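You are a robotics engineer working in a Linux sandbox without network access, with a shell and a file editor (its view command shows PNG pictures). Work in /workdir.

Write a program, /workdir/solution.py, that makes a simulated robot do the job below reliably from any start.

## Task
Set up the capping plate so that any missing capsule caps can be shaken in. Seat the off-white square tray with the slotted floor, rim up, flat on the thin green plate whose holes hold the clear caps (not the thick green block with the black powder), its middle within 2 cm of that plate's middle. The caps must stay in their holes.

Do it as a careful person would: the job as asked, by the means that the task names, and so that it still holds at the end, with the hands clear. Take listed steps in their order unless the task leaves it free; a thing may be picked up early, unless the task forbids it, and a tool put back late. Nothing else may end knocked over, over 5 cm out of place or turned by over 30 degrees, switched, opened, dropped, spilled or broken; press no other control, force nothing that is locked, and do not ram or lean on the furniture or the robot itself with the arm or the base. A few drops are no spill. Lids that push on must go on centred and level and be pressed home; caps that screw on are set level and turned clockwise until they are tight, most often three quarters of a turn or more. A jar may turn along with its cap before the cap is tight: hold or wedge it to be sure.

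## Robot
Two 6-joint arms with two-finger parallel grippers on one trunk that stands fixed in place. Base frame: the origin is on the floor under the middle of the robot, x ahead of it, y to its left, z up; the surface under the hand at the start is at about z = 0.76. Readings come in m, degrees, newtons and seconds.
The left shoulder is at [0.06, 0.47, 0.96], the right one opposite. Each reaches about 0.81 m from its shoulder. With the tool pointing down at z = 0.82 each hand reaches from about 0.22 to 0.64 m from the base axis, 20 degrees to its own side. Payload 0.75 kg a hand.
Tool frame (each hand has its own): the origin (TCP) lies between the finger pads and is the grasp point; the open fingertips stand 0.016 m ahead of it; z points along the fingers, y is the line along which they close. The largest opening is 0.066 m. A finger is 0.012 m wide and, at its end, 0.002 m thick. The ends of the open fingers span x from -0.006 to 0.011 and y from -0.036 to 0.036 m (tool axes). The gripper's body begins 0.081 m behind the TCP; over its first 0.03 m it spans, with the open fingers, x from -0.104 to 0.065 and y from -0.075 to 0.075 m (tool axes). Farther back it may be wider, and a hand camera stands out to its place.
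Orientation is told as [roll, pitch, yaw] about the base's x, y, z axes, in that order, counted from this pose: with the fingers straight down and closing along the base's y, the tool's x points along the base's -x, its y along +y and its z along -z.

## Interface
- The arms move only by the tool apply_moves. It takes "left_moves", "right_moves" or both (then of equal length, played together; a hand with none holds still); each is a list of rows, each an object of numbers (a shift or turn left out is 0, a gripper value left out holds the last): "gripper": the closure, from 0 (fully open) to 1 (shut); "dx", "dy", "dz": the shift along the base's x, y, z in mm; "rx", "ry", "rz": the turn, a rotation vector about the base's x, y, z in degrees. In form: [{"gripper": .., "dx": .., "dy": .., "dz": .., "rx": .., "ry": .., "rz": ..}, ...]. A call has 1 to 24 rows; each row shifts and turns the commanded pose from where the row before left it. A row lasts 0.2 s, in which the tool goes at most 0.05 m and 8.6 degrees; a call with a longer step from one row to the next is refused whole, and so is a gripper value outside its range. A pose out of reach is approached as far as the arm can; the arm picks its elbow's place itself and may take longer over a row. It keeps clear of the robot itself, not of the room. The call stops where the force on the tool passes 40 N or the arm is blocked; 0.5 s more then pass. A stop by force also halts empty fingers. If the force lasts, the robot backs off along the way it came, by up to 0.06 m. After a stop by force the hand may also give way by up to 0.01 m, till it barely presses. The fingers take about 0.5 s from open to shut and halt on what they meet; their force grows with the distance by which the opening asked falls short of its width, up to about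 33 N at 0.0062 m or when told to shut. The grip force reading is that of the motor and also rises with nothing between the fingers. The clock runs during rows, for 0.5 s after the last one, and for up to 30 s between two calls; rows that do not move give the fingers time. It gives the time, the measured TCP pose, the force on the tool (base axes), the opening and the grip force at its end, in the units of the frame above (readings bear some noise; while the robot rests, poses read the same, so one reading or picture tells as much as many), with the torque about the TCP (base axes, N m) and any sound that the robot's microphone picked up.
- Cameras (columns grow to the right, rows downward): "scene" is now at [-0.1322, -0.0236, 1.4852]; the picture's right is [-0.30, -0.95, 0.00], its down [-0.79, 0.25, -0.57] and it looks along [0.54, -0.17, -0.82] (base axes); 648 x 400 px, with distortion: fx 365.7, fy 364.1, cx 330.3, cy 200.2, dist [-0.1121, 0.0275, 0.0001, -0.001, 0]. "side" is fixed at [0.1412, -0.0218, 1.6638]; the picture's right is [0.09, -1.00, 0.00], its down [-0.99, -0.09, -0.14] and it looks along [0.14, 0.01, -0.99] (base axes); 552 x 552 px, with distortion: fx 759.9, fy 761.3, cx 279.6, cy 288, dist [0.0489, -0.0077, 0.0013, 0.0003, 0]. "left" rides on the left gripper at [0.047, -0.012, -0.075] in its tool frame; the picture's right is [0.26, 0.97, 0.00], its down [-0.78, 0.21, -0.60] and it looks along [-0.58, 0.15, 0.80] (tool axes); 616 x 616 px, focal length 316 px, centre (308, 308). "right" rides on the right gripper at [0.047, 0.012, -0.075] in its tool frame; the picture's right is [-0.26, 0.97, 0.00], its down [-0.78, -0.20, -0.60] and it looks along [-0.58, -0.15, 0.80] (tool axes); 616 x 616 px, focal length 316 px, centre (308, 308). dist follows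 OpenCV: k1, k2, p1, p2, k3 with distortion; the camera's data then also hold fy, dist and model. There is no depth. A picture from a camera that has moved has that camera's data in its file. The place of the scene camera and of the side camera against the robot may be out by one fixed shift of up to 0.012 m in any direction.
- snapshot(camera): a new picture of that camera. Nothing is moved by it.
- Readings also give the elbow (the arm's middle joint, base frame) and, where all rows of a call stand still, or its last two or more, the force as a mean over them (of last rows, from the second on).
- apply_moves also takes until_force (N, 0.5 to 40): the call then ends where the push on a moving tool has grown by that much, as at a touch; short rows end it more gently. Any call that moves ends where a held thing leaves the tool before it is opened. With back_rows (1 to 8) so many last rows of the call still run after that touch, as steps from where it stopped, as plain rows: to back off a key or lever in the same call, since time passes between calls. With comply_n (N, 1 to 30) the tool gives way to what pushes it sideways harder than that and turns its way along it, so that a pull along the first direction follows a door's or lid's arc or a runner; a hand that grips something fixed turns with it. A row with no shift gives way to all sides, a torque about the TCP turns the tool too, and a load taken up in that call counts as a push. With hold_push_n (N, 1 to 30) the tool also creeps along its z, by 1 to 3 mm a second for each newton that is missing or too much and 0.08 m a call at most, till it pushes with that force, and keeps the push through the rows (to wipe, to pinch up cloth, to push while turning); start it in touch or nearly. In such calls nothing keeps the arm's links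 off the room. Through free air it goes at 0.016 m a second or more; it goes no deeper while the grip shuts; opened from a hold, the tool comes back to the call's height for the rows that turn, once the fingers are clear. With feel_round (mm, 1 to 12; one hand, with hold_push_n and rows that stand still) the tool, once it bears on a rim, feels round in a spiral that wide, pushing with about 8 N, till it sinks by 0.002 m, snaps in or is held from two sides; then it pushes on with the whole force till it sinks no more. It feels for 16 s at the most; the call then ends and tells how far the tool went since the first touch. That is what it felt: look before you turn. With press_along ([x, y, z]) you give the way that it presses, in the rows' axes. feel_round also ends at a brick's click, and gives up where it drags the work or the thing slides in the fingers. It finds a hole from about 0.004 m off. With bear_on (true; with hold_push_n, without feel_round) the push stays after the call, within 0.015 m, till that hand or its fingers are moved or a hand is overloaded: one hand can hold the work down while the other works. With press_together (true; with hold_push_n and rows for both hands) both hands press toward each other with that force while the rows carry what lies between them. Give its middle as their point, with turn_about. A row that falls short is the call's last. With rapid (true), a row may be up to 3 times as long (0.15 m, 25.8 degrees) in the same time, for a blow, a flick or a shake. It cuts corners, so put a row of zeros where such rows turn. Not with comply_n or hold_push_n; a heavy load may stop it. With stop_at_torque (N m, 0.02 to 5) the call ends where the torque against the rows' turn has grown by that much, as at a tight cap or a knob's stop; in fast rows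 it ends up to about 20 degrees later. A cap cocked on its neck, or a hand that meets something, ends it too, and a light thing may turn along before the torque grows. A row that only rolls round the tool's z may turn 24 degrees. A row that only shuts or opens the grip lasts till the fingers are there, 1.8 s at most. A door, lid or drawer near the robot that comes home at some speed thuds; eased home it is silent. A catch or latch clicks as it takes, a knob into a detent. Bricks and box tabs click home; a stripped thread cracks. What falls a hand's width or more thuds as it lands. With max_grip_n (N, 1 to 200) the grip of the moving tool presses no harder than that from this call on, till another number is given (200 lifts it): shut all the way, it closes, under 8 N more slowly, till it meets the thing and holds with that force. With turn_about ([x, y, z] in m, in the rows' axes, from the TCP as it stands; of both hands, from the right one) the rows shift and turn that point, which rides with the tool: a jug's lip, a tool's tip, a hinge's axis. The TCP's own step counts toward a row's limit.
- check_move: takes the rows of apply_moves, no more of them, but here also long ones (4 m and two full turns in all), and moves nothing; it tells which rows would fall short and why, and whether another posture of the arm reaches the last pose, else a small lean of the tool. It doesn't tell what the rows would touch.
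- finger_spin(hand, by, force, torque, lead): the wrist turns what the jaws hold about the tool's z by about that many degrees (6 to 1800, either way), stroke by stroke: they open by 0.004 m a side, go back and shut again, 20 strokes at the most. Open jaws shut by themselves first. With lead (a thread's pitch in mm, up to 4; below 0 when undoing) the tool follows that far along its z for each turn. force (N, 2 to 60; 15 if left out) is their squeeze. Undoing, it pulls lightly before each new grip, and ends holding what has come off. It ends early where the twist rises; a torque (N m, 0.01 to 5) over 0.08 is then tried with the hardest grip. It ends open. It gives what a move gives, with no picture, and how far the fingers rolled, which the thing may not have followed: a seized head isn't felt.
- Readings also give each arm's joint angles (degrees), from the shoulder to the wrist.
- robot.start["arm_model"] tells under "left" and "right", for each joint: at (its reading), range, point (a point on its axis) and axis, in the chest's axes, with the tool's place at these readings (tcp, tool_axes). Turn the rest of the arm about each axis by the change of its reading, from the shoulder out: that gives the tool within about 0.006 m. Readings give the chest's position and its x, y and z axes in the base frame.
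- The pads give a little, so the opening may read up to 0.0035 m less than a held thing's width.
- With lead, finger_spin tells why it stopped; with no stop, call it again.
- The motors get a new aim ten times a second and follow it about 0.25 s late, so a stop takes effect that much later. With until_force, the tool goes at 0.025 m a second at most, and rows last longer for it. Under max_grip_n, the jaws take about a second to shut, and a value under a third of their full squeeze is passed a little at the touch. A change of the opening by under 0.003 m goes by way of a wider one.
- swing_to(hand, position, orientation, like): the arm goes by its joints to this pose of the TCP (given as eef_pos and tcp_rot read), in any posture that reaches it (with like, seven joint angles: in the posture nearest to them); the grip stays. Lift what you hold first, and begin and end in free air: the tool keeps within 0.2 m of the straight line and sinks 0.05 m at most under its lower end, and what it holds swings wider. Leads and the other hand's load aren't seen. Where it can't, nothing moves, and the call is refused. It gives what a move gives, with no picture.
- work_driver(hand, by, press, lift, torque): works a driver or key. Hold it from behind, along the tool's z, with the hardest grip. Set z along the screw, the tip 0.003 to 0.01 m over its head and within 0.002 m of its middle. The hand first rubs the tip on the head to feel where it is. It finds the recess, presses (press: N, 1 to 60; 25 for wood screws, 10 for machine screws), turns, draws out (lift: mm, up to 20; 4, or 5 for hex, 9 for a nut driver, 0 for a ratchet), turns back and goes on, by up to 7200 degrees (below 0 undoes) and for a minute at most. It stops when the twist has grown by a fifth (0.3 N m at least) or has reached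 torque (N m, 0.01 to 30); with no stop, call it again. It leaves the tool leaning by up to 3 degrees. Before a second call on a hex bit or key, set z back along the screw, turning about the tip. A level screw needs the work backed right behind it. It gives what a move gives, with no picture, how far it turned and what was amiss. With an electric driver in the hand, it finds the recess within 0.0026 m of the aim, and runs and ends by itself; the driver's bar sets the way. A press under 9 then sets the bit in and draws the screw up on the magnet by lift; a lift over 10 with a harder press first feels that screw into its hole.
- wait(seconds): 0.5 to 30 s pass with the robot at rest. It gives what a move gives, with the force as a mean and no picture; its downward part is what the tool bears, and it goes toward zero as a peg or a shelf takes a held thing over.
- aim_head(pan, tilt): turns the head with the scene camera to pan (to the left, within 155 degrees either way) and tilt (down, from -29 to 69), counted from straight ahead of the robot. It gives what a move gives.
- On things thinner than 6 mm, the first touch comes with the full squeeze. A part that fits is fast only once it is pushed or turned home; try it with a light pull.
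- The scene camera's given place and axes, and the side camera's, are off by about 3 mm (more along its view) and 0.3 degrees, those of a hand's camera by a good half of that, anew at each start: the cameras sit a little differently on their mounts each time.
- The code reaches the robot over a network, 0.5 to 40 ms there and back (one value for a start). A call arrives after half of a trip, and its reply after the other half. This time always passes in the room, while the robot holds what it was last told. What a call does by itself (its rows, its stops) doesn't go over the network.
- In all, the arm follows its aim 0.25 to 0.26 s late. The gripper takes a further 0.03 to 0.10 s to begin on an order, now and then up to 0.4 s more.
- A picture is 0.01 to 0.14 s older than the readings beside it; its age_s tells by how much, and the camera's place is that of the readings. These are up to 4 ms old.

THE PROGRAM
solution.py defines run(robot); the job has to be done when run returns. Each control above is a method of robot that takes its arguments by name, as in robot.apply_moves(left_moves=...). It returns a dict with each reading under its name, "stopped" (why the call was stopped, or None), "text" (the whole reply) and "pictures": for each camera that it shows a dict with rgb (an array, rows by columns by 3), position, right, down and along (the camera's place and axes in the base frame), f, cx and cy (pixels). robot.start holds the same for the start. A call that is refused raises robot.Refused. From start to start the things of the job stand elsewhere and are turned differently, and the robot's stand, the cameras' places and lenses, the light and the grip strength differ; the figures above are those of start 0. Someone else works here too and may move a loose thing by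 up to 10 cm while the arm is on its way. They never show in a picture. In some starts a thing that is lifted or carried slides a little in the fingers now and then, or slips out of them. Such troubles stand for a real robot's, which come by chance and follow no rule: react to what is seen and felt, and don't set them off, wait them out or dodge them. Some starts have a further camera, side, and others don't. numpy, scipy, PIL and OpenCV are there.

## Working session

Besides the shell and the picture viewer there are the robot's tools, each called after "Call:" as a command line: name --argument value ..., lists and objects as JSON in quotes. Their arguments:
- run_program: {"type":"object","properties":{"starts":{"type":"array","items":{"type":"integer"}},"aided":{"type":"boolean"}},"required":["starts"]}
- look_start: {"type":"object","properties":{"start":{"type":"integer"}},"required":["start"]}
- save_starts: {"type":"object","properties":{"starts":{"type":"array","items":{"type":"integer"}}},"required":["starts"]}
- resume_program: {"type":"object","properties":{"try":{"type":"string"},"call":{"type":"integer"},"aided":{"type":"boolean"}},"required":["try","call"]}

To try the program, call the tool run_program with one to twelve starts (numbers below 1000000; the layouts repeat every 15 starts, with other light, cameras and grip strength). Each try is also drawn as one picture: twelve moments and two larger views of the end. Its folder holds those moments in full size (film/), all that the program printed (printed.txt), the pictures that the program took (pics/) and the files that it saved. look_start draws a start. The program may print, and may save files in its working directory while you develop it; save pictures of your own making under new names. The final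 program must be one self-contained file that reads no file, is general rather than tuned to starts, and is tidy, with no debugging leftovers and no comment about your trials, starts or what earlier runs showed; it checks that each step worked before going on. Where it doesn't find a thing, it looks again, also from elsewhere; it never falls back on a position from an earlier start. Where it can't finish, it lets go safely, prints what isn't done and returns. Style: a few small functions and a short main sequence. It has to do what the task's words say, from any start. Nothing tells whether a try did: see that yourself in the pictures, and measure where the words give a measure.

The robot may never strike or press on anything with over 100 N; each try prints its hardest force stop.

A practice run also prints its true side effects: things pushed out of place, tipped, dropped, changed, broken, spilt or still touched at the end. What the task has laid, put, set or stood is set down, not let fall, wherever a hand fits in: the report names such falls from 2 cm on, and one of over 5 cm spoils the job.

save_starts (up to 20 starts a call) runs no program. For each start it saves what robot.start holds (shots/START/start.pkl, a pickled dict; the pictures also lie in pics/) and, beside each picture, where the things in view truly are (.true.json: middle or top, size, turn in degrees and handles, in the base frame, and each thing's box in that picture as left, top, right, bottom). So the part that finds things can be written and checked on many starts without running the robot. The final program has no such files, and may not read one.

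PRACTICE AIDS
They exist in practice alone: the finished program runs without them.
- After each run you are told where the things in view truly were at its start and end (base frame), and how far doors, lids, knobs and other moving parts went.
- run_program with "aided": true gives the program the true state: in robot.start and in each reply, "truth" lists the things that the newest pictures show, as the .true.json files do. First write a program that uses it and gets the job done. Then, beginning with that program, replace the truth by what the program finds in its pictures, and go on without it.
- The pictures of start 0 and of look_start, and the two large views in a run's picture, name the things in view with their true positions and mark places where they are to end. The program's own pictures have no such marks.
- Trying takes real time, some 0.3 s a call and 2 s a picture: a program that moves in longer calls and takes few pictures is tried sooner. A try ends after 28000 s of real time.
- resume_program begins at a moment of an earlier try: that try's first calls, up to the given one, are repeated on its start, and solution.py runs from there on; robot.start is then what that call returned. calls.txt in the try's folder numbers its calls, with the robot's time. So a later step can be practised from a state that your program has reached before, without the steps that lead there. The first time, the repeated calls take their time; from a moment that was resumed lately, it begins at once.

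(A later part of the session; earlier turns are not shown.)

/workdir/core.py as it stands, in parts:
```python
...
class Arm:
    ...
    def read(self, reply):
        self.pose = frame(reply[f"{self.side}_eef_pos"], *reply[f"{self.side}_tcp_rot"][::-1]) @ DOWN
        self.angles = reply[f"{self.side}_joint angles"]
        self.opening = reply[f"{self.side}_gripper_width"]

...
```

```bash
cd /workdir && wc -l core.py && sed -n 1,380p core.py
```

```text
710 core.py
"""Seat the off-white shaker tray on the thin green capping plate.

Both parts are found by their ten-by-ten grid of holes. One hand pinches the tray's rim and carries
it; the other hand's camera watches from the side and steers it until the caps enter the tray's
holes. Where no single arm reaches both parts, the tray is first set down between the arms.

Poses are 4x4 matrices in the base frame. A part's pose lies in the middle of its holed face.
"""
from collections import namedtuple
from enum import IntEnum
from itertools import count, product

import cv2
import numpy as np
from numpy.linalg import inv, norm
from scipy.spatial import cKDTree
from scipy.spatial.transform import Rotation

TABLE = 0.76
ROWS, PITCH = 10, 0.013                     # the grid of holes, alike on both parts
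HALF = 0.0763                               # half the side of either part
FACE = {"tray": 0.010, "plate": 0.012}      # height of the holed face over the part's underside
RIM = 0.018                                 # height of the tray's rim over its floor
CARRY = 0.036                               # height of the carried tray over the table
FINGERTIP = 0.019                           # from the TCP to the end of the half-shut fingers
REACH = 0.575                               # comfortable distance from shoulder to wrist
AJAR = 0.58                                 # closure that leaves the rim room on both sides
STRAY = 0.13                                # a part is never farther than this from where it was last seen
ROUNDS = 14

Grid = namedtuple("Grid", "kind pose holes lead view")


class Fit(IntEnum):
    """How well the tray sits on the plate."""
    OFF = 0
    FLAT = 1
    OVER_CAPS = 2


class Setback(Exception):
    """A step did not work out, and the job has to go on from a fresh look."""


# ---------------------------------------------------------------- geometry

def frame(position=(0, 0, 0), yaw=0.0, pitch=0.0, roll=0.0):
    pose = np.eye(4)
    pose[:3, :3] = Rotation.from_euler("xyz", [roll, pitch, yaw], degrees=True).as_matrix()
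    pose[:3, 3] = position
    return pose


def mesh(half, step):
    line = np.arange(-round(half / step), round(half / step) + 1) * step
    return np.stack(np.meshgrid(line, line), -1)


DOWN = frame(pitch=180)
QUARTERS = [frame(yaw=90 * k) for k in range(4)]
HOLES = (mesh(ROWS // 2, 1)[1:, 1:].reshape(-1, 2) - 0.5) * PITCH
CORNER_HOLES = np.array(list(product((-0.068, 0.068), repeat=2)))
MARGIN = np.array([xy for xy in mesh(0.07, 0.005).reshape(-1, 2) if np.abs(xy).max() > 0.069])


def up(height):
    return frame((0, 0, height))


def yaw_of(pose):
    return np.degrees(np.arctan2(pose[1, 0], pose[0, 0]))


def tilt_of(pose):
    return np.degrees(np.arccos(min(1.0, pose[2, 2])))


def level(pose, height):
    return frame((pose[0, 3], pose[1, 3], height), yaw_of(pose))


def twist(start, end):
    """Shift (m) and turn (rad), along the base axes, that lead from one pose to another."""
    turn = Rotation.from_matrix(end[:3, :3] @ start[:3, :3].T).as_rotvec()
    return np.r_[end[:3, 3] - start[:3, 3], turn]


def moved(pose, by):
    result = frame(pose[:3, 3] + by[:3])
    result[:3, :3] = Rotation.from_rotvec(by[3:]).as_matrix() @ pose[:3, :3]
    return result


def distance(a, b):
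    return norm(a[:2, 3] - b[:2, 3])


def turned_like(square, other):
    return max((square @ quarter for quarter in QUARTERS), key=lambda pose: pose[:3, 0] @ other[:3, 0])


def gap_between(a, b):
    """Clear distance between two of the square parts; below zero where they overlap."""
    b_from_a = inv(a) @ b
    apart = max(np.abs(b_from_a[:2, 3]).max(), np.abs(inv(b_from_a)[:2, 3]).max())
    return apart - HALF * (1 + np.abs(b_from_a[0, :2]).sum())


def warp(matrix, points):
    points = np.array(points, float)
    return cv2.perspectiveTransform(points.reshape(1, -1, 2), matrix).reshape(points.shape)


# ---------------------------------------------------------------- seeing

class View:
    """A picture with its camera, sampled by places on a plane in the room."""

    def __init__(self, picture):
        self.rgb = picture["rgb"]
        self.pose = frame(picture["position"])
        axes = np.column_stack([picture[name] for name in ("right", "down", "along")])
        self.pose[:3, :3] = Rotation.from_matrix(axes).as_matrix()
        self.lens = np.array([[picture["f"], 0, picture["cx"] - 0.5],
                              [0, picture.get("fy", picture["f"]), picture["cy"] - 0.5], [0, 0, 1]])
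        self.dist = np.array(picture.get("dist", np.zeros(5)), float)

    def pixels(self, plane, xy):
        to_camera = inv(self.pose) @ plane
        points = xy @ to_camera[:3, :2].T + to_camera[:3, 3]
        x, y = np.moveaxis(points[..., :2] / np.maximum(points[..., 2:], 1e-3), -1, 0)
        k1, k2, p1, p2, k3 = self.dist
        r2 = np.minimum(x * x + y * y, 3.0)
        gain = 1 + r2 * (k1 + r2 * (k2 + r2 * k3))
        bent = np.stack([x * gain + 2 * p1 * x * y + p2 * (r2 + 2 * x * x),
                         y * gain + 2 * p2 * x * y + p1 * (r2 + 2 * y * y)], -1)
        return bent * np.diag(self.lens)[:2] + self.lens[:2, 2]

    def colours(self, plane, xy):
        """Colours at these places on the plane; black outside the picture."""
        uv = np.clip(self.pixels(plane, xy), -9, 9999).astype(np.float32)
        rgb = cv2.remap(self.rgb, uv.reshape(-1, uv.shape[-2], 2), None, cv2.INTER_CUBIC)
        return rgb.reshape(xy.shape[:-1] + (3,)).astype(np.float32)

    def pose_of(self, pattern, pixels, guess):
        """Pose of a flat pattern whose points appear at these pixels."""
        guess = inv(self.pose) @ guess
        _, turn, shift = cv2.solvePnP(np.c_[pattern, np.zeros(len(pattern))], pixels, self.lens, self.dist,
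                                      cv2.Rodrigues(guess[:3, :3])[0], guess[:3, 3:].copy(), True)
        pose = frame(shift.ravel())
        pose[:3, :3] = cv2.Rodrigues(turn)[0]
        return self.pose @ pose


def snapshot(robot, camera):
    return View(robot.snapshot(camera=camera)["pictures"][camera])


def greenness(rgb):
    red, green, blue = np.moveaxis(rgb, -1, 0)
    return (green - (red + np.maximum(red, blue)) / 2) / (green + 12)


def brightness(rgb):
    return np.log(rgb[..., 1] + 20)


def green_excess(rgb):
    """Shows the plate's holes where they are, though the clear caps stand out of them."""
    return (rgb[..., 1] - (rgb[..., 0] + rgb[..., 2]) / 2) / 30


def dark_discs(view, plane, half, step, shading=brightness):
    """Places on the plane that are ringed by a hole-sized edge, the clearest first; dark streaks don't count."""
    xy = mesh(half, step)
    shade = cv2.GaussianBlur(shading(view.colours(plane, xy)), None, 0.0006 / step)
    slope = np.array(np.gradient(shade, step * 1000)[::-1])
    gx, gy = slope / (np.hypot(*slope) + 0.02)
    offsets = mesh(PITCH / 2, step)
    radius = norm(offsets, axis=-1) + 1e-9
    ring = np.exp(-0.5 * ((radius - 0.0046) / 0.0005) ** 2)
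    ring /= ring.sum()
    outward = sum(cv2.filter2D(g, -1, ring * offsets[..., k] / radius) for k, g in enumerate((gx, gy)))
    streak = np.hypot(cv2.filter2D(gx * gx - gy * gy, -1, ring), cv2.filter2D(2 * gx * gy, -1, ring))
    score = outward - np.maximum(streak - 0.4, 0)
    peak = (score == cv2.dilate(score, np.ones((int(0.008 / step),) * 2))) & (score > 0.5)
    return xy[peak][np.argsort(-score[peak])]


def grow_lattice(tree, seed):
    """Discs that form a square lattice with the seed, by (column, row), and the lattice's map."""
    discs = tree.data
    gaps, near = tree.query(discs[seed], 5)
    if not 0.75 * PITCH < gaps[1] <= gaps[4] < 1.3 * PITCH:
        return None
    cross = sorted(near[1:], key=lambda k: np.arctan2(*(discs[k] - discs[seed])[::-1]))
    spokes = discs[cross] - discs[seed]
    a, b = (spokes[:2] - spokes[2:]) / 2
    if np.abs(spokes[:2] + spokes[2:]).max() > 0.25 * PITCH or abs(a @ b) > 0.3 * PITCH ** 2:
        return None
    matrix = np.vstack([np.c_[a, b, discs[seed]], [0, 0, 1]])
    sites = dict(zip([(0, 0), (1, 0), (0, 1), (-1, 0), (0, -1)], [seed, *cross]))
    for _ in range(2 * ROWS):
        fringe = list({(i + di, j + dj) for i, j in sites for di in (-1, 0, 1) for dj in (-1, 0, 1)} - set(sites))
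        new = {site: k for site, gap, k in zip(fringe, *tree.query(warp(matrix, fringe))) if gap < 0.2 * PITCH}
        if not new:
            break
        sites.update(new)
        fitted = len(sites) >= 12 and cv2.findHomography(np.array(list(sites), float), discs[list(sites.values())])[0]
        matrix = fitted if isinstance(fitted, np.ndarray) else matrix
    return (sites, matrix) if len(sites) >= 20 else None


def blank_sites(view, plane, index, matrix):
    """Lattice sites that show plain face, and for each the site where its line of sight passes the rim's height."""
    span = mesh(2 * ROWS, 1)
    rgb = view.colours(plane, warp(matrix, span))
    around = np.min([view.colours(plane, warp(matrix, span + corner))[..., 1]
                     for corner in product((-0.5, 0.5), repeat=2)], axis=0)
    face = view.colours(plane, warp(matrix, index + 0.5))
    blank = (rgb[..., 1] > 0.5 * np.percentile(face[:, 1], 25)) & (rgb[..., 1] > 0.85 * around)
    blank[index[:, 1] + 2 * ROWS, index[:, 0] + 2 * ROWS] = False
    if np.median(greenness(face)) > 0.12:
        blank &= greenness(rgb) > 0.05
        return span[blank], span[blank]
    camera, places = (inv(plane) @ view.pose)[:3, 3], warp(matrix, span)
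    return span[blank], warp(inv(matrix), places + (camera[:2] - places) * RIM / camera[2])[blank]


def lattice_middle(view, plane, tree, index, matrix):
    """Middle of the ten-by-ten window that best fits what is seen, and its lead over the next."""
    blanks, sights = blank_sites(view, plane, index, matrix)

    def merit(middle):
        holes = np.abs(index - middle).max(1) < ROWS / 2
        misses = (np.abs(blanks - middle).max(1) < ROWS / 2) & (np.abs(sights - middle).max(1) < 0.072 / PITCH)
        corners = tree.query(warp(matrix, middle + CORNER_HOLES / PITCH))[0] < 0.003
        expected = norm(warp(matrix, middle)) < PITCH / 2
        return 2 * holes.sum() - misses.sum() + 3 * corners.sum() + 4 * expected

    second, best = sorted(mesh(ROWS // 2 + 1, 1).reshape(-1, 2) + 0.5 + np.round(np.median(index, 0)), key=merit)[-2:]
    return best, merit(best) - merit(second)


def kind_of(view, pose):
    """The plate is green out to its edge, the tray is pale; the orange plate and the framed block are neither."""
    margin = view.colours(pose, MARGIN)
    face = np.median(greenness(view.colours(pose, HOLES + PITCH / 2)))
    if np.percentile(greenness(margin), 80) > 0.08:
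        return "plate"
    return "tray" if -0.25 < face < 0.12 else None


def find_grids(view, plane, half):
    """All grids of holes that lie roughly in the plane, within half of its origin."""
    discs = dark_discs(view, plane, half, PITCH / 16)
    tree, used, grids = cKDTree(discs), set(), []
    for seed in range(len(discs)):
        lattice = seed not in used and grow_lattice(tree, seed)
        if not lattice:
            continue
        sites, matrix = lattice
        used.update(sites.values())
        index = np.array(list(sites))
        middle, lead = lattice_middle(view, plane, tree, index, matrix)
        pattern = (index - middle) * PITCH
        inside = np.abs(pattern).max(1) < ROWS * PITCH / 2
        if inside.sum() >= 20:
            centre, along = warp(matrix, [middle, middle + (1, 0)])
            guess = plane @ frame((*centre, 0), np.degrees(np.arctan2(*(along - centre)[::-1])))
            pose = view.pose_of(pattern[inside], view.pixels(plane, discs[list(sites.values())][inside]), guess)
            grids.append(Grid(kind_of(view, pose), pose, inside.sum(), lead, view))
    return grids


def spot_parts(view, plate=None):
    """The clearly seen grids by kind. Once the plate is known, a green grid far from it doesn't count."""
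    grids = [grid for grid in find_grids(view, frame((0.45, 0, TABLE + FACE["tray"])), 0.45)
             if grid.holes >= 50 and grid.lead >= 8
             and (grid.kind != "plate" or plate is None or distance(plate, grid.pose) < STRAY)]
    return {grid.kind: grid for grid in sorted(grids, key=lambda grid: grid.lead)}


def resting(grid):
    """Pose of a part on the table, taken along its line of sight to the known height."""
    eye, seen = grid.view.pose[:3, 3], grid.pose[:3, 3]
    return frame(eye + (seen - eye) * (TABLE + FACE[grid.kind] - eye[2]) / (seen[2] - eye[2]), yaw_of(grid.pose))


def measure(view, kind, guess):
    """Exact pose of the part near the guess, turned like it; None where it isn't clearly seen."""
    grids = [grid for grid in find_grids(view, guess, 0.18)
             if grid.kind == kind and grid.lead >= 2 and distance(guess, grid.pose) < STRAY]
    if not grids:
        return None
    pose = turned_like(max(grids, key=lambda grid: grid.holes).pose, guess)
    for slack in (0.003, 0.0012):
        discs = dark_discs(view, pose, 0.07, PITCH / 48, green_excess if kind == "plate" else brightness)
        gaps, near = cKDTree(discs).query(HOLES)
        hit = gaps < slack
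        if hit.sum() < 16:
            return None
        pose = view.pose_of(HOLES[hit], view.pixels(pose, discs[near[hit]]), pose)
    return pose


def green_around(grid):
    """Share of the tray's surroundings that is green, as it is where the plate sticks out from under it."""
    xy = mesh(HALF + 0.04, 0.005)
    around = xy[np.abs(xy).max(-1) > HALF + 0.015]
    return np.mean(greenness(grid.view.colours(grid.pose @ up(-FACE["tray"]), around)) > 0.08)


# ---------------------------------------------------------------- moving

class Arm:
    """One arm. Friction lets each joint's command wander within a band before the joint follows."""

    JOINTS = [0, 1, 3, 4, 5, 6]

    def __init__(self, robot, side):
        self.robot, self.side = robot, side
        self.sign = 1 if side == "left" else -1
        self.model = robot.start["arm_model"][side]
        points = np.array(self.model["point"])
        self.shoulder = points[1] + robot.start["chest position"]
        self.hand_length = norm(self.model["tcp"] - points[5])
        self.looks = count()
        self.slack = np.zeros(6)            # where each joint's command stands within its band
        self.friction = np.ones(6)          # scale of each band, learned from how the joint turns round
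        self.read(robot.start)

    def read(self, reply):
        self.pose = frame(reply[f"{self.side}_eef_pos"], *reply[f"{self.side}_tcp_rot"][::-1]) @ DOWN
        self.angles = reply[f"{self.side}_joint angles"]
        self.opening = reply[f"{self.side}_gripper_width"]

    def reach(self, tool):
        return norm(tool[:3, 3] - self.hand_length * tool[:3, 2] - self.shoulder)

    def can_hold(self, tool, reach=REACH):
        """Whether the pose is within reach and leaves the wrist room to roll."""
        roll = self.sign * (yaw_of(tool @ DOWN) - self.bearing(tool))
        return self.reach(tool) < reach and abs((roll + 180) % 360 - 180) < 140

    def bearing(self, pose):
        return np.degrees(np.arctan2(*(pose[:3, 3] - self.shoulder)[1::-1]))

    def jacobian(self):
        link, axes, points = np.eye(4), [], []
        for j in self.JOINTS:
            axis, point = np.array(self.model["axis"][j]), np.array(self.model["point"][j])
            axes.append(link[:3, :3] @ axis)
            points.append(link[:3, :3] @ point + link[:3, 3])
            turn = np.eye(4)
            turn[:3, :3] = Rotation.from_rotvec(axis * (self.angles[j] - self.model["at"][j]), degrees=True).as_matrix()
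            link = link @ frame(point) @ turn @ frame(-point)
        tcp = link[:3, :3] @ self.model["tcp"] + link[:3, 3]
        return np.c_[np.cross(axes, tcp - points), axes].T

    def band(self):
        """Half the width of each joint's friction band (rad); the shoulder's grows with the lever."""
        lever = norm(self.pose[:2, 3] - self.shoulder[:2])
        return self.friction * np.radians([0.13, 0.28 + 2.05 * lever, 0.42, 0.11, 0.17, 0.16])

    def play(self, rows):
        reply = self.robot.apply_moves(**{f"{self.side}_moves": rows})
        self.read(reply)
        if reply["stopped"]:
            self.slack = np.zeros(6)
            raise Setback(f"the {self.side} hand was stopped: {reply['stopped']}")

    def shift(self, twists):
        """Shift the commanded pose by these twists, one to a row."""
        rows = [dict(zip(("dx", "dy", "dz", "rx", "ry", "rz"), np.r_[by[:3] * 1000, np.degrees(by[3:])].tolist()))
                for by in twists]
        for first in range(0, len(rows), 24):
            self.play(rows[first:first + 24])

    def step(self, target, stride=0.04):
```

```bash
cd /workdir && sed -n 381,760p core.py
```

```text
        """One smooth, straight move; joints that change direction first take up their slack."""
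        if self.reach(target) > REACH + 0.024:
            raise Setback(f"the {self.side} arm can't reach that far")
        jacobian, error, band = self.jacobian(), twist(self.pose, target), self.band()
        first = np.linalg.pinv(jacobian, 0.01) @ error
        taut = np.where(np.abs(first) > np.radians(0.04), np.sign(first) * band, self.slack)
        rows = int(np.ceil(1.6 * max(norm(error[:3]) / stride, norm(error[3:]) / (3 * stride), 0.1)))
        shares = np.diff(1 - np.cos(np.linspace(0, np.pi, rows + 1))) / 2
        self.shift([jacobian @ (taut - self.slack) / 2] * 2 + [share * error for share in shares])
        to_joints = np.linalg.pinv(self.jacobian(), 0.01)
        if norm(error[:3]) < 0.045:
            overshoot = to_joints @ twist(target, self.pose) * (taut - self.slack) / (2 * band) ** 2
            self.friction = np.clip(self.friction * (1 - np.clip(0.4 * overshoot, -0.1, 0.2)), 0.4, 1.3)
        self.slack = taut
        for turns in np.linspace(first, to_joints @ error, 10):
            self.slack = np.clip(self.slack + turns / 10, -self.band(), self.band())

    def move(self, target, within=0.01, stride=0.04):
        for _ in range(4):
            error = twist(self.pose, target)
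            if max(norm(error[:3]), 0.1 * norm(error[3:])) < within:
                break
            self.step(target, stride)

    def grip(self, closure):
        self.play([{"gripper": closure}] * 2)

    def holding(self):
        return 0.0012 < self.opening < 0.008

    def let_go(self):
        """Take the push off the joints, so that the hand doesn't sink into the tray, then open and rise."""
        self.shift([-self.jacobian() @ self.slack / 2] * 2)
        self.slack = np.zeros(6)
        self.grip(AJAR)
        self.step(up(0.06) @ self.pose, 0.02)

    def park(self):
        if self.pose[2, 3] < TABLE + 0.08:
            self.let_go()
        self.move(frame((0.33, 0.32 * self.sign, TABLE + 0.24), 20 * self.sign) @ DOWN, within=0.03)

    def look_at(self, target):
        """A picture of the target, clear of the fingers; each call takes another viewpoint."""
        tools = [frame(target[:3, 3], self.bearing(target) + swing * self.sign, -slant) @ frame((0, 0, span), pitch=11)
                 @ DOWN @ frame((-0.047, 0, 0.075))
                 for slant, span in ((36, 0.31), (42, 0.33), (48, 0.37), (54, 0.42)) for swing in (-10, -30, 10)]
        tools = [tool for tool in tools if self.reach(tool) < REACH] or tools[-3:]
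        self.grip(0)
        self.move(tools[next(self.looks) % len(tools)])
        return snapshot(self.robot, self.side)

    def locate(self, kind, guess):
        """Pose of the part by this hand's camera, from where it stands."""
        for _ in range(2):
            pose = measure(snapshot(self.robot, self.side), kind, guess)
            if pose is not None:
                return pose
        raise Setback(f"the {self.side} hand can't see the {kind}")


class Load:
    """The tray in a hand. The arm's readings are a little off; the error seen at the pick-up is allowed for."""

    def __init__(self, arm, seen, origin):
        self.arm, self.origin = arm, origin
        self.grip = inv(seen) @ arm.pose
        self.error = twist(origin @ self.grip, arm.pose)

    def tool_at(self, place, height):
        tool = level(place, TABLE + height + FACE["tray"]) @ self.grip
        swing = frame(yaw=self.arm.bearing(tool) - self.arm.bearing(self.origin @ self.grip))
        return moved(tool, np.r_[self.error[:3], swing[:3, :3] @ self.error[3:]])

    def check(self):
        if not self.arm.holding():
            raise Setback("the tray has slipped out of the fingers")

    def at_height(self, height):
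        return up(self.tool_at(self.origin, height)[2, 3] - self.arm.pose[2, 3]) @ self.arm.pose

    def carry(self, place):
        """Lift the tray and bring it over that place in short, level legs."""
        self.arm.move(self.at_height(CARRY), 0.005, 0.02)
        start = self.arm.pose @ inv(self.grip)
        way = twist(start, self.tool_at(place, CARRY) @ inv(self.grip))
        legs = int(max(norm(way[:3]) / 0.04, norm(way[3:]) / 0.3)) + 1
        for leg in range(1, legs + 1):
            self.check()
            self.arm.move(moved(start, way * leg / legs) @ self.grip, 0.005, 0.03)
        self.check()

    def nudge(self, change):
        """Move the tray by this much in its own frame."""
        self.arm.step(self.arm.pose @ inv(self.grip) @ change @ self.grip, 0.015)
        self.check()

    def set_down(self):
        for height in (0.01, 0.0):
            self.arm.step(self.at_height(height), 0.015)
        self.arm.let_go()


# ---------------------------------------------------------------- planning

def rim_grip(arm, lean):
    """Tool pose in the tray's frame that pinches the middle of the wall on the arm's own side."""
    tip = (0, arm.sign * (HALF - 0.0013), 0.004 + 0.006 * abs(np.sin(np.radians(lean))))
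    return frame(tip, pitch=lean) @ DOWN @ up(-FINGERTIP)


def plan_grip(arm, places, reach=REACH):
    """Least lean at which the arm holds the tray at all these places, and each place turned to suit."""
    for lean in (0, 10, -10, 20, -20):
        grip = rim_grip(arm, lean)
        options = [[place @ quarter for quarter in QUARTERS if arm.can_hold(place @ quarter @ grip, reach)]
                   for place in places]
        if all(options):
            return lean, *(max(turns, key=lambda pose: pose[1, 1]) for turns in options)
    return None


def clutter(view, tray):
    """Function that tells which share of a pose's surroundings doesn't look like the bare table."""
    def shades(pose, xy):
        rgb = np.log(view.colours(level(pose, TABLE), xy) + 8)
        return np.stack([rgb[..., 0] - rgb[..., 1], rgb[..., 2] - rgb[..., 1], rgb[..., 1] / 8], -1)

    table = np.median(shades(tray, MARGIN * 1.6), 0)

    def share(pose):
        xy = mesh(HALF + 0.02, 0.008)
        own = np.abs(warp((inv(tray) @ pose)[np.ix_([0, 1, 3], [0, 1, 3])], xy)).max(-1) < HALF + 0.02
        return np.mean((np.abs(shades(pose, xy) - table).max(-1) > 0.12) & ~own)

    return share


def free_spot(grid, plate, yaws, effort):
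    """The best place on the bare table for the tray, clear of the plate; effort is infinite where it won't do."""
    tray = resting(grid)
    share = clutter(grid.view, tray)

    def cost(spot):
        gap = gap_between(plate, spot)
        work = effort(spot) if gap > 0.02 else np.inf
        return work if work == np.inf else work + share(spot) + 0.5 * distance(tray, spot) - 3 * min(gap, 0.05)

    spots = [frame((x, y, TABLE + FACE["tray"]), yaw) for x, y in mesh(0.21, 0.015).reshape(-1, 2) + (0.4, 0) for yaw in yaws]
    costs = [cost(spot) for spot in spots]
    if min(costs) == np.inf:
        raise Setback("there is no free place for the tray within reach")
    return spots[np.argmin(costs)]


def relay_spot(giver, taker, grid, plate):
    """A place where one arm can leave the tray for the other."""
    tray = resting(grid)

    def effort(spot):
        near = all(norm(arm.shoulder[:2] - spot[:2, 3]) < REACH + 0.11 for arm in (giver, taker))
        give = near and plan_grip(giver, [tray, spot])
        take = give and plan_grip(taker, [spot, plate], REACH - 0.012)
        return 0.5 * distance(spot, plate) + 0.004 * (abs(give[0]) + abs(take[0])) if take else np.inf

    return free_spot(grid, plate, range(0, 90, 15), effort)


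# ---------------------------------------------------------------- the job

def views(robot, arms):
    """Pictures of the work area, from one viewpoint after another."""
    for pan, tilt in ((0, 54), (25, 45), (-25, 45)):
        robot.aim_head(pan=pan, tilt=tilt)
        yield snapshot(robot, "scene")
    if "side" in robot.start["pictures"]:
        yield snapshot(robot, "side")
    for arm, y in product(arms, (0.15, -0.05)):
        view = arm.look_at(frame((0.4, arm.sign * y, TABLE)))
        arm.park()
        yield view


def survey(robot, arms, plate):
    """The tray's grid and the plate's pose. A plate that the tray hides is where it was last seen."""
    found = {}
    for view in views(robot, arms):
        found = {**spot_parts(view, plate), **found}
        if "tray" in found and "plate" in found:
            return found["tray"], resting(found["plate"])
        if "tray" in found and plate is not None and distance(plate, resting(found["tray"])) < 2 * HALF:
            return found["tray"], plate
    raise Setback("the " + " and the ".join(kind for kind in FACE if kind not in found) + " can't be found")


def hover(arm, grip, tray):
    """Bring the open hand over the rim, guided by its own camera. Returns the tray's pose as that sees it."""
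    arm.grip(0)
    arm.move(tray @ grip @ frame((0.03, 0, -0.085)))
    seen = arm.locate("tray", tray)
    for _ in range(4):
        if distance(tray, seen) > 0.05:
            raise Setback("the tray has been moved")
        arm.move(seen @ grip @ up(-0.04), 0.003)
        seen = arm.locate("tray", seen)
        if norm(twist(arm.pose, seen @ grip @ up(-0.04))[:3]) < 0.005:
            return seen
    raise Setback("the hand doesn't settle over the tray")


def pick_up(arm, lean, tray, grid, plate):
    """Pinch the tray's rim."""
    grip = rim_grip(arm, lean)
    seen = hover(arm, grip, tray)
    arm.grip(AJAR)
    arm.move(seen @ grip @ up(-0.012), 0.003, 0.015)
    arm.move(seen @ grip, 0.002, 0.01)
    arm.grip(1)
    if not arm.holding():
        raise Setback("the fingers missed the rim")
    origin = turned_like(grid.pose, tray)
    raised = FACE["plate"] if distance(tray, plate) < HALF else HALF * np.sin(np.radians(tilt_of(origin)))
    origin[:3, 3] = tray[:3, 3] + (0, 0, raised)
    return Load(arm, seen, origin)


def sight_plate(load, watcher, plate):
    """Hold the tray aside while the other hand measures the plate. Returns the tray's goal as that hand sees it."""
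    load.carry(frame((0, 0.09 * load.arm.sign, 0)) @ plate)
    for _ in range(3):
        seen = measure(watcher.look_at(plate), "plate", plate)
        if seen is not None:
            return seen @ up(FACE["tray"])
    raise Setback("the plate is no longer where it was seen")


def misfit(off):
    """How far the tray's holes are from the caps, given its pose as seen from its goal."""
    return np.hypot(norm(off[:2, 3]), 0.05 * np.radians(yaw_of(off)))


def lower_onto_caps(load, watcher, goal):
    """Line the tray up just above the caps, then lower it over them. It is never dragged across them or forced."""
    off = inv(goal) @ watcher.locate("tray", goal @ up(CARRY - FACE["plate"]))
    if norm(off[:2, 3]) > 0.045:
        raise Setback("the plate has been moved")
    for allowed in np.linspace(0.001, 0.0035, 40):
        if misfit(off) > allowed or tilt_of(off) > 1.2 or off[2, 3] > 0.011:
            height = 0.008 if misfit(off) < 0.005 else 0.018
        else:
            height = -0.002
        load.nudge(inv(off) @ up(height))
        off = inv(goal) @ watcher.locate("tray", goal @ up(height))
        if height < 0 and misfit(off) < allowed + 0.0004 and off[2, 3] < 0.005:
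            return
    raise Setback("the tray can't be lined up with the plate")


def seat(load, watcher, plate):
    """Set the tray on the plate, let go and see how well it sits."""
    goal = sight_plate(load, watcher, plate)
    load.carry(plate)
    lower_onto_caps(load, watcher, goal)
    load.arm.park()
    off = inv(goal) @ watcher.locate("tray", goal)
    if misfit(off) > 0.015 or abs(off[2, 3]) > 0.006 or tilt_of(off) > 2.5:
        return Fit.OFF
    return Fit.OVER_CAPS if misfit(off) < 0.004 and off[2, 3] < 0.002 else Fit.FLAT


def put_aside(load, other, grid, plate):
    """Set the tray down near where it came from, clear of the plate as that lies now."""
    arm = load.arm
    try:
        load.carry(load.origin)
        other.park()
        found = spot_parts(snapshot(arm.robot, "scene"), plate)
        plate = resting(found["plate"]) if "plate" in found else plate
        load.carry(free_spot(grid, plate, [yaw_of(load.origin)],
                             lambda spot: 0 if arm.can_hold(spot @ load.grip) else np.inf))
    finally:
        if arm.holding():
            load.set_down()


def plan(arms, grid, plate):
    """The arm that takes the tray, the other, the lean, the tray's pose now and where it goes: the plate or a relay."""
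    tray = resting(grid)
    direct = [(arm, other, *grip) for arm, other in (arms, arms[::-1]) if (grip := plan_grip(arm, [tray, plate]))]
    if direct:
        return min(direct, key=lambda choice: abs(choice[2]))
    giver, taker = sorted(arms, key=lambda arm: arm.reach(tray @ DOWN))
    return giver, taker, *plan_grip(giver, [tray, relay_spot(giver, taker, grid, plate)])


def move_tray(arms, grid, plate):
    """Carry the tray onto the plate and return how well it sits, or else carry it into the other arm's reach."""
    arm, other, lean, start, goal = plan(arms, grid, plate)
    load = pick_up(arm, lean, start, grid, plate)
    try:
        load.carry(start)
        if distance(goal, plate) < HALF:
            return seat(load, other, goal)
        load.carry(goal)
        load.set_down()
        return Fit.OFF
    finally:
        if arm.holding():
            put_aside(load, other, grid, plate)


def run(robot):
    arms = Arm(robot, "left"), Arm(robot, "right")
    plate, fit, placings = None, Fit.OFF, 0
    for rounds_left in range(ROUNDS, -1, -1):
        try:
            for arm in sorted(arms, key=lambda arm: arm.pose[2, 3]):
                arm.park()
            tray, plate = survey(robot, arms, plate)
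            good_enough = placings >= 3 or rounds_left < 4
            if fit and (good_enough or fit == Fit.OVER_CAPS and green_around(tray) < 0.015):
                print("The tray is seated on the capping plate.")
                return
            if rounds_left:
                fit = Fit.OFF
                fit = move_tray(arms, tray, plate)
                placings += fit > Fit.OFF
        except (Setback, robot.Refused) as trouble:
            print(f"Looking again: {trouble}")
    print("Not done: the tray could not be seen seated on the capping plate.")
```

```bash
cd /workdir && cp core.py solution.py && python -c "import ast;ast.parse(open('solution.py').read())" && awk 'length>120{print FILENAME": "FNR": "length}' solution.py; grep -n -i "truth\|open(\|pickle\|debug" solution.py
```

```text
solution.py: 529: 126
```

Call:
run_program --starts '[105,106,107,108,109,110,111,112]' --aided false

```text
start 105: the program ran to its end; ended at 70 s after 52 calls; force stops 0; side effects: none; picture: runs/015_start105/film.png
truly, at the start (base frame, m): capsule shaker tray middle [0.377, 0.106, 0.774], turned 80.0 degrees; capping plate face top [0.323, -0.169, 0.772], turned 100.0 degrees; capsule cap middle [0.391, -0.216, 0.77], turned 21.0 degrees; capsule cap middle [0.389, -0.203, 0.77], turned 45.0 degrees; capsule cap middle [0.386, -0.19, 0.77], turned -167.0 degrees; capsule cap middle [0.325, -0.215, 0.77], turned 30.0 degrees; capping plate middle [0.323, -0.169, 0.766], turned 100.0 degrees; capsule cap middle [0.295, -0.194, 0.77], turned 78.0 degrees; capsule cap middle [0.305, -0.179, 0.77], turned 68.0 degrees; capsule cap middle [0.269, -0.199, 0.77], turned 154.0 degrees; capsule cap middle [0.277, -0.171, 0.77], turned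 178.0 degrees; capsule cap middle [0.267, -0.186, 0.77], turned -107.0 degrees; capsule cap middle [0.275, -0.158, 0.77], turned -7.0 degrees; capsule cap middle [0.285, -0.143, 0.77], turned 23.0 degrees; capsule cap middle [0.296, -0.128, 0.77], turned 26.0 degrees; capsule cap middle [0.262, -0.16, 0.77], turned -135.0 degrees
truly, at the end (base frame, m): capsule shaker tray middle [0.323, -0.168, 0.786], turned 100.0 degrees; capping plate face top [0.322, -0.168, 0.772], turned 100.0 degrees; capsule cap middle [0.327, -0.227, 0.77], turned -39.0 degrees; capsule cap middle [0.314, -0.229, 0.77], turned -152.0 degrees; capsule cap middle [0.301, -0.231, 0.77], turned -48.0 degrees; capsule cap middle [0.324, -0.214, 0.77], turned 31.0 degrees; capsule cap middle [0.311, -0.216, 0.77], turned -127.0 degrees; capsule cap middle [0.322, -0.201, 0.77], turned 26.0 degrees; capsule cap middle [0.335, -0.199, 0.77], turned -34.0 degrees; capsule cap middle [0.332, -0.186, 0.77], turned -173.0 degrees; capping plate middle [0.322, -0.168, 0.766], turned 100.0 degrees; capsule cap middle [0.293, -0.114, 0.77], turned -39.0 degrees; capsule cap middle [0.255, -0.121, 0.77], turned 137.0 degrees; sprung hole plate middle [0.66, 0.25, 0.793], slid to -0.0 (shut 0.0, open 0.014); powder guard frame middle [0.66, 0.25, 0.802], turned -90.0 degrees; body plate middle [0.66, 0.25, 0.784], turned -90.0 degrees
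truly, parts that move: sprung hole plate slides from 0 (shut) to 14 (open) mm: -0 at the start, -0 to -0 on the way, -0 at the end
The tray is seated on the capping plate.

start 106: the program ran to its end; ended at 110 s after 79 calls; force stops 0; side effects: none; picture: runs/015_start106/film.png
truly, at the start (base frame, m): capsule shaker tray middle [0.428, 0.128, 0.774], turned 32.0 degrees; capping plate face top [0.425, -0.174, 0.772], turned -72.0 degrees; capsule cap middle [0.363, -0.173, 0.77], turned -111.0 degrees; capsule cap middle [0.376, -0.169, 0.77], turned 38.0 degrees; capsule cap middle [0.359, -0.161, 0.77], turned 20.0 degrees; capsule cap middle [0.372, -0.157, 0.77], turned 20.0 degrees; capsule cap middle [0.384, -0.153, 0.77], turned -11.0 degrees; capsule cap middle [0.355, -0.149, 0.77], turned -127.0 degrees; capsule cap middle [0.368, -0.145, 0.77], turned -94.0 degrees; capsule cap middle [0.351, -0.136, 0.77], turned -152.0 degrees; capsule cap middle [0.376, -0.128, 0.77], turned 169.0 degrees; capsule cap middle [0.405, -0.133, 0.77], turned -41.0 degrees; capsule cap middle [0.389, -0.124, 0.77], turned -32.0 degrees; capping plate middle [0.425, -0.174, 0.766], turned -72.0 degrees; capsule cap middle [0.445, -0.174, 0.77], turned 3.0 degrees; capsule cap middle [0.482, -0.203, 0.77], turned 141.0 degrees
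truly, at the end (base frame, m): capsule shaker tray middle [0.426, -0.174, 0.786], turned 108.0 degrees; capping plate face top [0.425, -0.174, 0.772], turned -72.0 degrees; capping plate middle [0.425, -0.174, 0.766], turned -72.0 degrees; capsule cap middle [0.446, -0.174, 0.77], turned 0.0 degrees; capsule cap middle [0.486, -0.216, 0.77], turned -2.0 degrees; capsule cap middle [0.482, -0.204, 0.77], turned 141.0 degrees; kitchen scale tare button middle [0.65, -0.469, 0.779], slid to -0.0 (shut 0.0, open 0.002)
truly, parts that move: sprung hole plate slides from 0 (shut) to 14 (open) mm: -0 at the start, -0 to -0 on the way, -0 at the end; kitchen scale tare button slides from 0 (shut) to 2 (open) mm: -0 at the start, -0 to -0 on the way, -0 at the end
The tray is seated on the capping plate.

start 107: the program ran to its end; ended at 210 s after 158 calls; force stops 0; side effects: none; picture: runs/015_start107/film.png
truly, at the start (base frame, m): capsule shaker tray middle [0.47, 0.183, 0.774], turned -142.0 degrees; capping plate face top [0.395, -0.153, 0.772], turned -91.0 degrees; capsule cap middle [0.337, -0.12, 0.77], turned 2.0 degrees; capsule cap middle [0.363, -0.146, 0.77], turned -95.0 degrees; capsule cap middle [0.337, -0.094, 0.77], turned -170.0 degrees; capping plate middle [0.395, -0.153, 0.766], turned -91.0 degrees; middle plate middle [0.727, 0.086, 0.764], turned -91.0 degrees
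truly, at the end (base frame, m): capsule shaker tray middle [0.394, -0.131, 0.786], turned 179.0 degrees; capping plate face top [0.394, -0.13, 0.772], turned -91.0 degrees; capsule cap middle [0.335, -0.188, 0.77], turned 156.0 degrees; capsule cap middle [0.361, -0.175, 0.77], turned 87.0 degrees; capsule cap middle [0.348, -0.149, 0.77], turned 25.0 degrees; capping plate middle [0.394, -0.13, 0.766], turned -91.0 degrees
truly, parts that move: sprung hole plate slides from 0 (shut) to 14 (open) mm: -0 at the start, -0 to -0 on the way, -0 at the end
Looking again: the tray has slipped out of the fingers
Looking again: the left hand was stopped: stopped in row 2 (left hand): the held thing left the tool; the commanded pose is now the measured one
Looking again: the right hand was stopped: stopped in row 3 (right hand): the held thing left the tool; the commanded pose is now the measured one
Looking again: the right hand was stopped: stopped in row 4 (right hand): the held thing left the tool; the commanded pose is now the measured one
The tray is seated on the capping plate.

start 108: the program ran to its end; ended at 58 s after 43 calls; force stops 0; side effects: none; picture: runs/015_start108/film.png
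truly, at the start (base frame, m): capsule shaker tray middle [0.357, 0.123, 0.774], turned -9.0 degrees; capping plate face top [0.327, -0.087, 0.772], turned -114.0 degrees; capsule cap middle [0.297, -0.01, 0.77], turned 167.0 degrees; capsule cap middle [0.309, -0.015, 0.77], turned 14.0 degrees; capsule cap middle [0.32, -0.021, 0.77], turned 128.0 degrees; capsule cap middle [0.313, -0.102, 0.77], turned -20.0 degrees; capsule cap middle [0.296, -0.109, 0.77], turned 14.0 degrees; capsule cap middle [0.373, -0.128, 0.77], turned 11.0 degrees; capsule cap middle [0.344, -0.031, 0.77], turned 117.0 degrees; capsule cap middle [0.289, -0.092, 0.77], turned -53.0 degrees; capsule cap middle [0.356, -0.036, 0.77], turned 110.0 degrees; capsule cap middle [0.295, -0.08, 0.77], turned 43.0 degrees; capsule cap middle [0.291, -0.022, 0.77], turned -169.0 degrees; capsule cap middle [0.277, -0.087, 0.77], turned 3.0 degrees; capsule cap middle [0.303, -0.027, 0.77], turned -135.0 degrees; capping plate middle [0.327, -0.087, 0.766], turned -114.0 degrees
truly, at the end (base frame, m): capsule shaker tray middle [0.326, -0.088, 0.786], turned -24.0 degrees; capping plate face top [0.327, -0.088, 0.772], turned -114.0 degrees; capping plate middle [0.327, -0.088, 0.766], turned -114.0 degrees; kitchen scale tare button middle [0.6, -0.419, 0.779], slid to -0.0 (shut 0.0, open 0.002); filled capsule body middle [0.602, 0.443, 0.785], turned -44.0 degrees; filled capsule body middle [0.602, 0.456, 0.785], turned 79.0 degrees; filled capsule body middle [0.602, 0.469, 0.785], turned 47.0 degrees; filled capsule body middle [0.602, 0.482, 0.785], turned 69.0 degrees; pill box's Monday lid middle [0.572, -0.554, 0.784], turned to -0.0 degrees (shut 0.0, open 125.0); middle plate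 middle [0.627, 0.186, 0.764], turned -91.0 degrees; sprung hole plate middle [0.66, 0.45, 0.793], slid to -0.0 (shut 0.0, open 0.014); powder guard frame middle [0.66, 0.45, 0.802], turned -90.0 degrees; pill box's Tuesday lid middle [0.598, -0.555, 0.784], turned to -0.0 degrees (shut 0.0, open 125.0); body plate middle [0.66, 0.45, 0.784], turned -90.0 degrees; kitchen scale middle [0.69, -0.37, 0.769], turned -94.0 degrees; pill box's Wednesday lid middle [0.624, -0.557, 0.784], turned to -0.0 degrees (shut 0.0, open 125.0)
truly, parts that move: sprung hole plate slides from 0 (shut) to 14 (open) mm: -0 at the start, -0 to -0 on the way, -0 at the end; pill box's Monday lid turns from 0 (shut) to 125 (open) degrees: -0 at the start, -0 to -0 on the way, -0 at the end; pill box's Tuesday lid turns from 0 (shut) to 125 (open) degrees: -0 at the start, -0 to -0 on the way, -0 at the end; pill box's Wednesday lid turns from 0 (shut) to 125 (open) degrees: -0 at the start, -0 to -0 on the way, -0 at the end; kitchen scale tare button slides from 0 (shut) to 2 (open) mm: -0 at the start, -0 to -0 on the way, -0 at the end
The tray is seated on the capping plate.

start 109: the program ran to its end; ended at 56 s after 42 calls; force stops 0; side effects: none; picture: runs/015_start109/film.png
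truly, at the start (base frame, m): capsule shaker tray middle [0.381, 0.181, 0.774], turned -164.0 degrees; capping plate face top [0.35, -0.039, 0.772], turned -168.0 degrees; capsule cap middle [0.36, -0.057, 0.77], turned 159.0 degrees; capsule cap middle [0.335, -0.062, 0.77], turned -145.0 degrees; capsule cap middle [0.355, -0.031, 0.77], turned 37.0 degrees; capsule cap middle [0.34, -0.021, 0.77], turned 84.0 degrees; capsule cap middle [0.325, -0.078, 0.77], turned 114.0 degrees; capsule cap middle [0.353, -0.085, 0.77], turned -90.0 degrees; capsule cap middle [0.352, -0.019, 0.77], turned -141.0 degrees; capsule cap middle [0.309, -0.068, 0.77], turned 118.0 degrees; capsule cap middle [0.327, -0.09, 0.77], turned 132.0 degrees; capsule cap middle [0.312, -0.08, 0.77], turned -165.0 degrees; capsule cap middle [0.389, -0.064, 0.77], turned 8.0 degrees; capsule cap middle [0.324, -0.011, 0.77], turned -107.0 degrees; capsule cap middle [0.378, -0.013, 0.77], turned 116.0 degrees; capsule cap middle [0.363, -0.003, 0.77], turned 47.0 degrees
truly, at the end (base frame, m): capsule shaker tray middle [0.349, -0.038, 0.786], turned -168.0 degrees; capping plate face top [0.35, -0.039, 0.772], turned -168.0 degrees; capsule cap middle [0.317, -0.105, 0.77], turned 1.0 degrees; capsule cap middle [0.327, -0.09, 0.77], turned 132.0 degrees; filled capsule body middle [0.602, 0.341, 0.785], turned -22.0 degrees; filled capsule body middle [0.602, 0.354, 0.785], turned -4.0 degrees; capsule cap middle [0.388, -0.064, 0.77], turned 8.0 degrees; filled capsule body middle [0.602, 0.367, 0.785], turned 108.0 degrees; filled capsule body middle [0.602, 0.38, 0.785], turned -104.0 degrees; filled capsule body middle [0.602, 0.393, 0.785], turned -44.0 degrees; filled capsule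 body middle [0.602, 0.406, 0.785], turned 79.0 degrees; filled capsule body middle [0.602, 0.419, 0.785], turned 47.0 degrees; filled capsule body middle [0.602, 0.432, 0.785], turned 69.0 degrees; capping plate middle [0.35, -0.039, 0.766], turned -168.0 degrees; filled capsule body middle [0.602, 0.445, 0.785], turned -35.0 degrees; filled capsule body middle [0.602, 0.458, 0.785], turned 112.0 degrees
The tray is seated on the capping plate.

start 110: the program ran to its end; ended at 96 s after 69 calls; force stops 0; side effects: none; picture: runs/015_start110/film.png
truly, at the start (base frame, m): capsule shaker tray middle [0.389, 0.121, 0.774], turned 68.0 degrees; capping plate face top [0.418, -0.145, 0.772], turned 48.0 degrees; capsule cap middle [0.382, -0.156, 0.77], turned 102.0 degrees; capsule cap middle [0.392, -0.165, 0.77], turned -26.0 degrees; capsule cap middle [0.39, -0.147, 0.77], turned 157.0 degrees; capsule cap middle [0.373, -0.166, 0.77], turned -180.0 degrees; capsule cap middle [0.4, -0.155, 0.77], turned -94.0 degrees; capsule cap middle [0.383, -0.175, 0.77], turned -22.0 degrees; capsule cap middle [0.372, -0.148, 0.77], turned -136.0 degrees; capsule cap middle [0.381, -0.138, 0.77], turned 26.0 degrees; capsule cap middle [0.363, -0.158, 0.77], turned -12.0 degrees; capsule cap middle [0.401, -0.174, 0.77], turned -86.0 degrees; capsule cap middle [0.399, -0.137, 0.77], turned 16.0 degrees; capsule cap middle [0.392, -0.183, 0.77], turned 80.0 degrees; capsule cap middle [0.365, -0.176, 0.77], turned 163.0 degrees; capsule cap middle [0.409, -0.146, 0.77], turned 6.0 degrees
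truly, at the end (base frame, m): capsule shaker tray middle [0.418, -0.145, 0.786], turned 49.0 degrees; capping plate face top [0.418, -0.145, 0.772], turned 48.0 degrees; capping plate middle [0.418, -0.145, 0.766], turned 48.0 degrees; capsule cap middle [0.413, -0.063, 0.77], turned 86.0 degrees; kitchen scale tare button middle [0.65, -0.519, 0.779], slid to -0.0 (shut 0.0, open 0.002); sprung hole plate middle [0.71, 0.35, 0.793], slid to -0.0 (shut 0.0, open 0.014); powder guard frame middle [0.71, 0.35, 0.802], turned -90.0 degrees
truly, parts that move: kitchen scale tare button slides from 0 (shut) to 2 (open) mm: -0 at the start, -0 to -0 on the way, -0 at the end; sprung hole plate slides from 0 (shut) to 14 (open) mm: -0 at the start, -0 to -0 on the way, -0 at the end
The tray is seated on the capping plate.

start 111: the program ran to its end; ended at 98 s after 72 calls; force stops 0; side effects: none; picture: runs/015_start111/film.png
truly, at the start (base frame, m): capsule shaker tray middle [0.372, 0.09, 0.774], turned 5.0 degrees; capping plate face top [0.372, -0.149, 0.772], turned 112.0 degrees; capsule cap middle [0.371, -0.199, 0.77], turned -116.0 degrees; capsule cap middle [0.366, -0.186, 0.77], turned 165.0 degrees; capsule cap middle [0.359, -0.203, 0.77], turned 52.0 degrees; capsule cap middle [0.383, -0.194, 0.77], turned 42.0 degrees; capsule cap middle [0.378, -0.182, 0.77], turned 37.0 degrees; capsule cap middle [0.364, -0.215, 0.77], turned -31.0 degrees; capsule cap middle [0.388, -0.206, 0.77], turned -25.0 degrees; capsule cap middle [0.361, -0.174, 0.77], turned -139.0 degrees; capsule cap middle [0.347, -0.208, 0.77], turned -102.0 degrees; capsule cap middle [0.373, -0.17, 0.77], turned -30.0 degrees; capsule cap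 middle [0.4, -0.201, 0.77], turned -17.0 degrees; capsule cap middle [0.385, -0.165, 0.77], turned -161.0 degrees; capsule cap middle [0.344, -0.167, 0.77], turned -26.0 degrees; capsule cap middle [0.368, -0.157, 0.77], turned 70.0 degrees
truly, at the end (base frame, m): capsule shaker tray middle [0.372, -0.149, 0.786], turned 22.0 degrees; capping plate face top [0.372, -0.149, 0.772], turned 112.0 degrees; capping plate middle [0.372, -0.149, 0.766], turned 112.0 degrees; sprung hole plate middle [0.66, 0.3, 0.793], slid to -0.0 (shut 0.0, open 0.014); powder guard frame middle [0.66, 0.3, 0.802], turned -90.0 degrees; body plate middle [0.66, 0.3, 0.784], turned -90.0 degrees; kitchen scale tare button middle [0.6, -0.569, 0.779], slid to -0.0 (shut 0.0, open 0.002)
truly, parts that move: sprung hole plate slides from 0 (shut) to 14 (open) mm: -0 at the start, -0 to -0 on the way, -0 at the end; kitchen scale tare button slides from 0 (shut) to 2 (open) mm: -0 at the start, -0 to -0 on the way, -0 at the end
Looking again: the tray has slipped out of the fingers
Looking again: the right hand was stopped: stopped in row 2 (right hand): the held thing left the tool; the commanded pose is now the measured one
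The tray is seated on the capping plate.

start 112: the program ran to its end; ended at 125 s after 88 calls; force stops 0; side effects: none; picture: runs/015_start112/film.png
truly, at the start (base frame, m): capsule shaker tray middle [0.396, 0.197, 0.774], turned 108.0 degrees; capping plate face top [0.444, -0.077, 0.772], turned 125.0 degrees; capsule cap middle [0.363, -0.062, 0.77], turned 162.0 degrees; capsule cap middle [0.377, -0.083, 0.77], turned 44.0 degrees; capsule cap middle [0.385, -0.094, 0.77], turned -111.0 degrees; capsule cap middle [0.381, -0.065, 0.77], turned -22.0 degrees; capsule cap middle [0.373, -0.055, 0.77], turned -165.0 degrees; capsule cap middle [0.388, -0.076, 0.77], turned 65.0 degrees; capsule cap middle [0.396, -0.087, 0.77], turned 17.0 degrees; capsule cap middle [0.392, -0.058, 0.77], turned 128.0 degrees; capsule cap middle [0.384, -0.047, 0.77], turned 145.0 degrees; capsule cap middle [0.399, -0.069, 0.77], turned 47.0 degrees; capsule cap middle [0.403, -0.097, 0.77], turned -158.0 degrees; capsule cap middle [0.402, -0.051, 0.77], turned 50.0 degrees; capsule cap middle [0.395, -0.04, 0.77], turned -14.0 degrees; capsule cap middle [0.41, -0.061, 0.77], turned 5.0 degrees
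truly, at the end (base frame, m): capsule shaker tray middle [0.444, -0.076, 0.786], turned -145.0 degrees; capping plate face top [0.445, -0.076, 0.772], turned 125.0 degrees; capping plate middle [0.445, -0.076, 0.766], turned 125.0 degrees; kitchen scale tare button middle [0.6, -0.469, 0.779], slid to -0.0 (shut 0.0, open 0.002); sprung hole plate middle [0.66, 0.4, 0.793], slid to -0.0 (shut 0.0, open 0.014); powder guard frame middle [0.66, 0.4, 0.802], turned -90.0 degrees; body plate middle [0.66, 0.4, 0.784], turned -90.0 degrees; middle plate middle [0.627, 0.136, 0.764], turned -91.0 degrees; pill box's Monday lid middle [0.572, -0.604, 0.784], turned to -0.0 degrees (shut 0.0, open 125.0); kitchen scale middle [0.69, -0.42, 0.769], turned -94.0 degrees
truly, parts that move: sprung hole plate slides from 0 (shut) to 14 (open) mm: -0 at the start, -0 to -0 on the way, -0 at the end; kitchen scale tare button slides from 0 (shut) to 2 (open) mm: -0 at the start, -0 to -0 on the way, -0 at the end; pill box's Monday lid turns from 0 (shut) to 125 (open) degrees: -0 at the start, -0 to -0 on the way, -0 at the end
Looking again: the right hand was stopped: stopped in row 2 (right hand): the held thing left the tool; the commanded pose is now the measured one
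The tray is seated on the capping plate.
```

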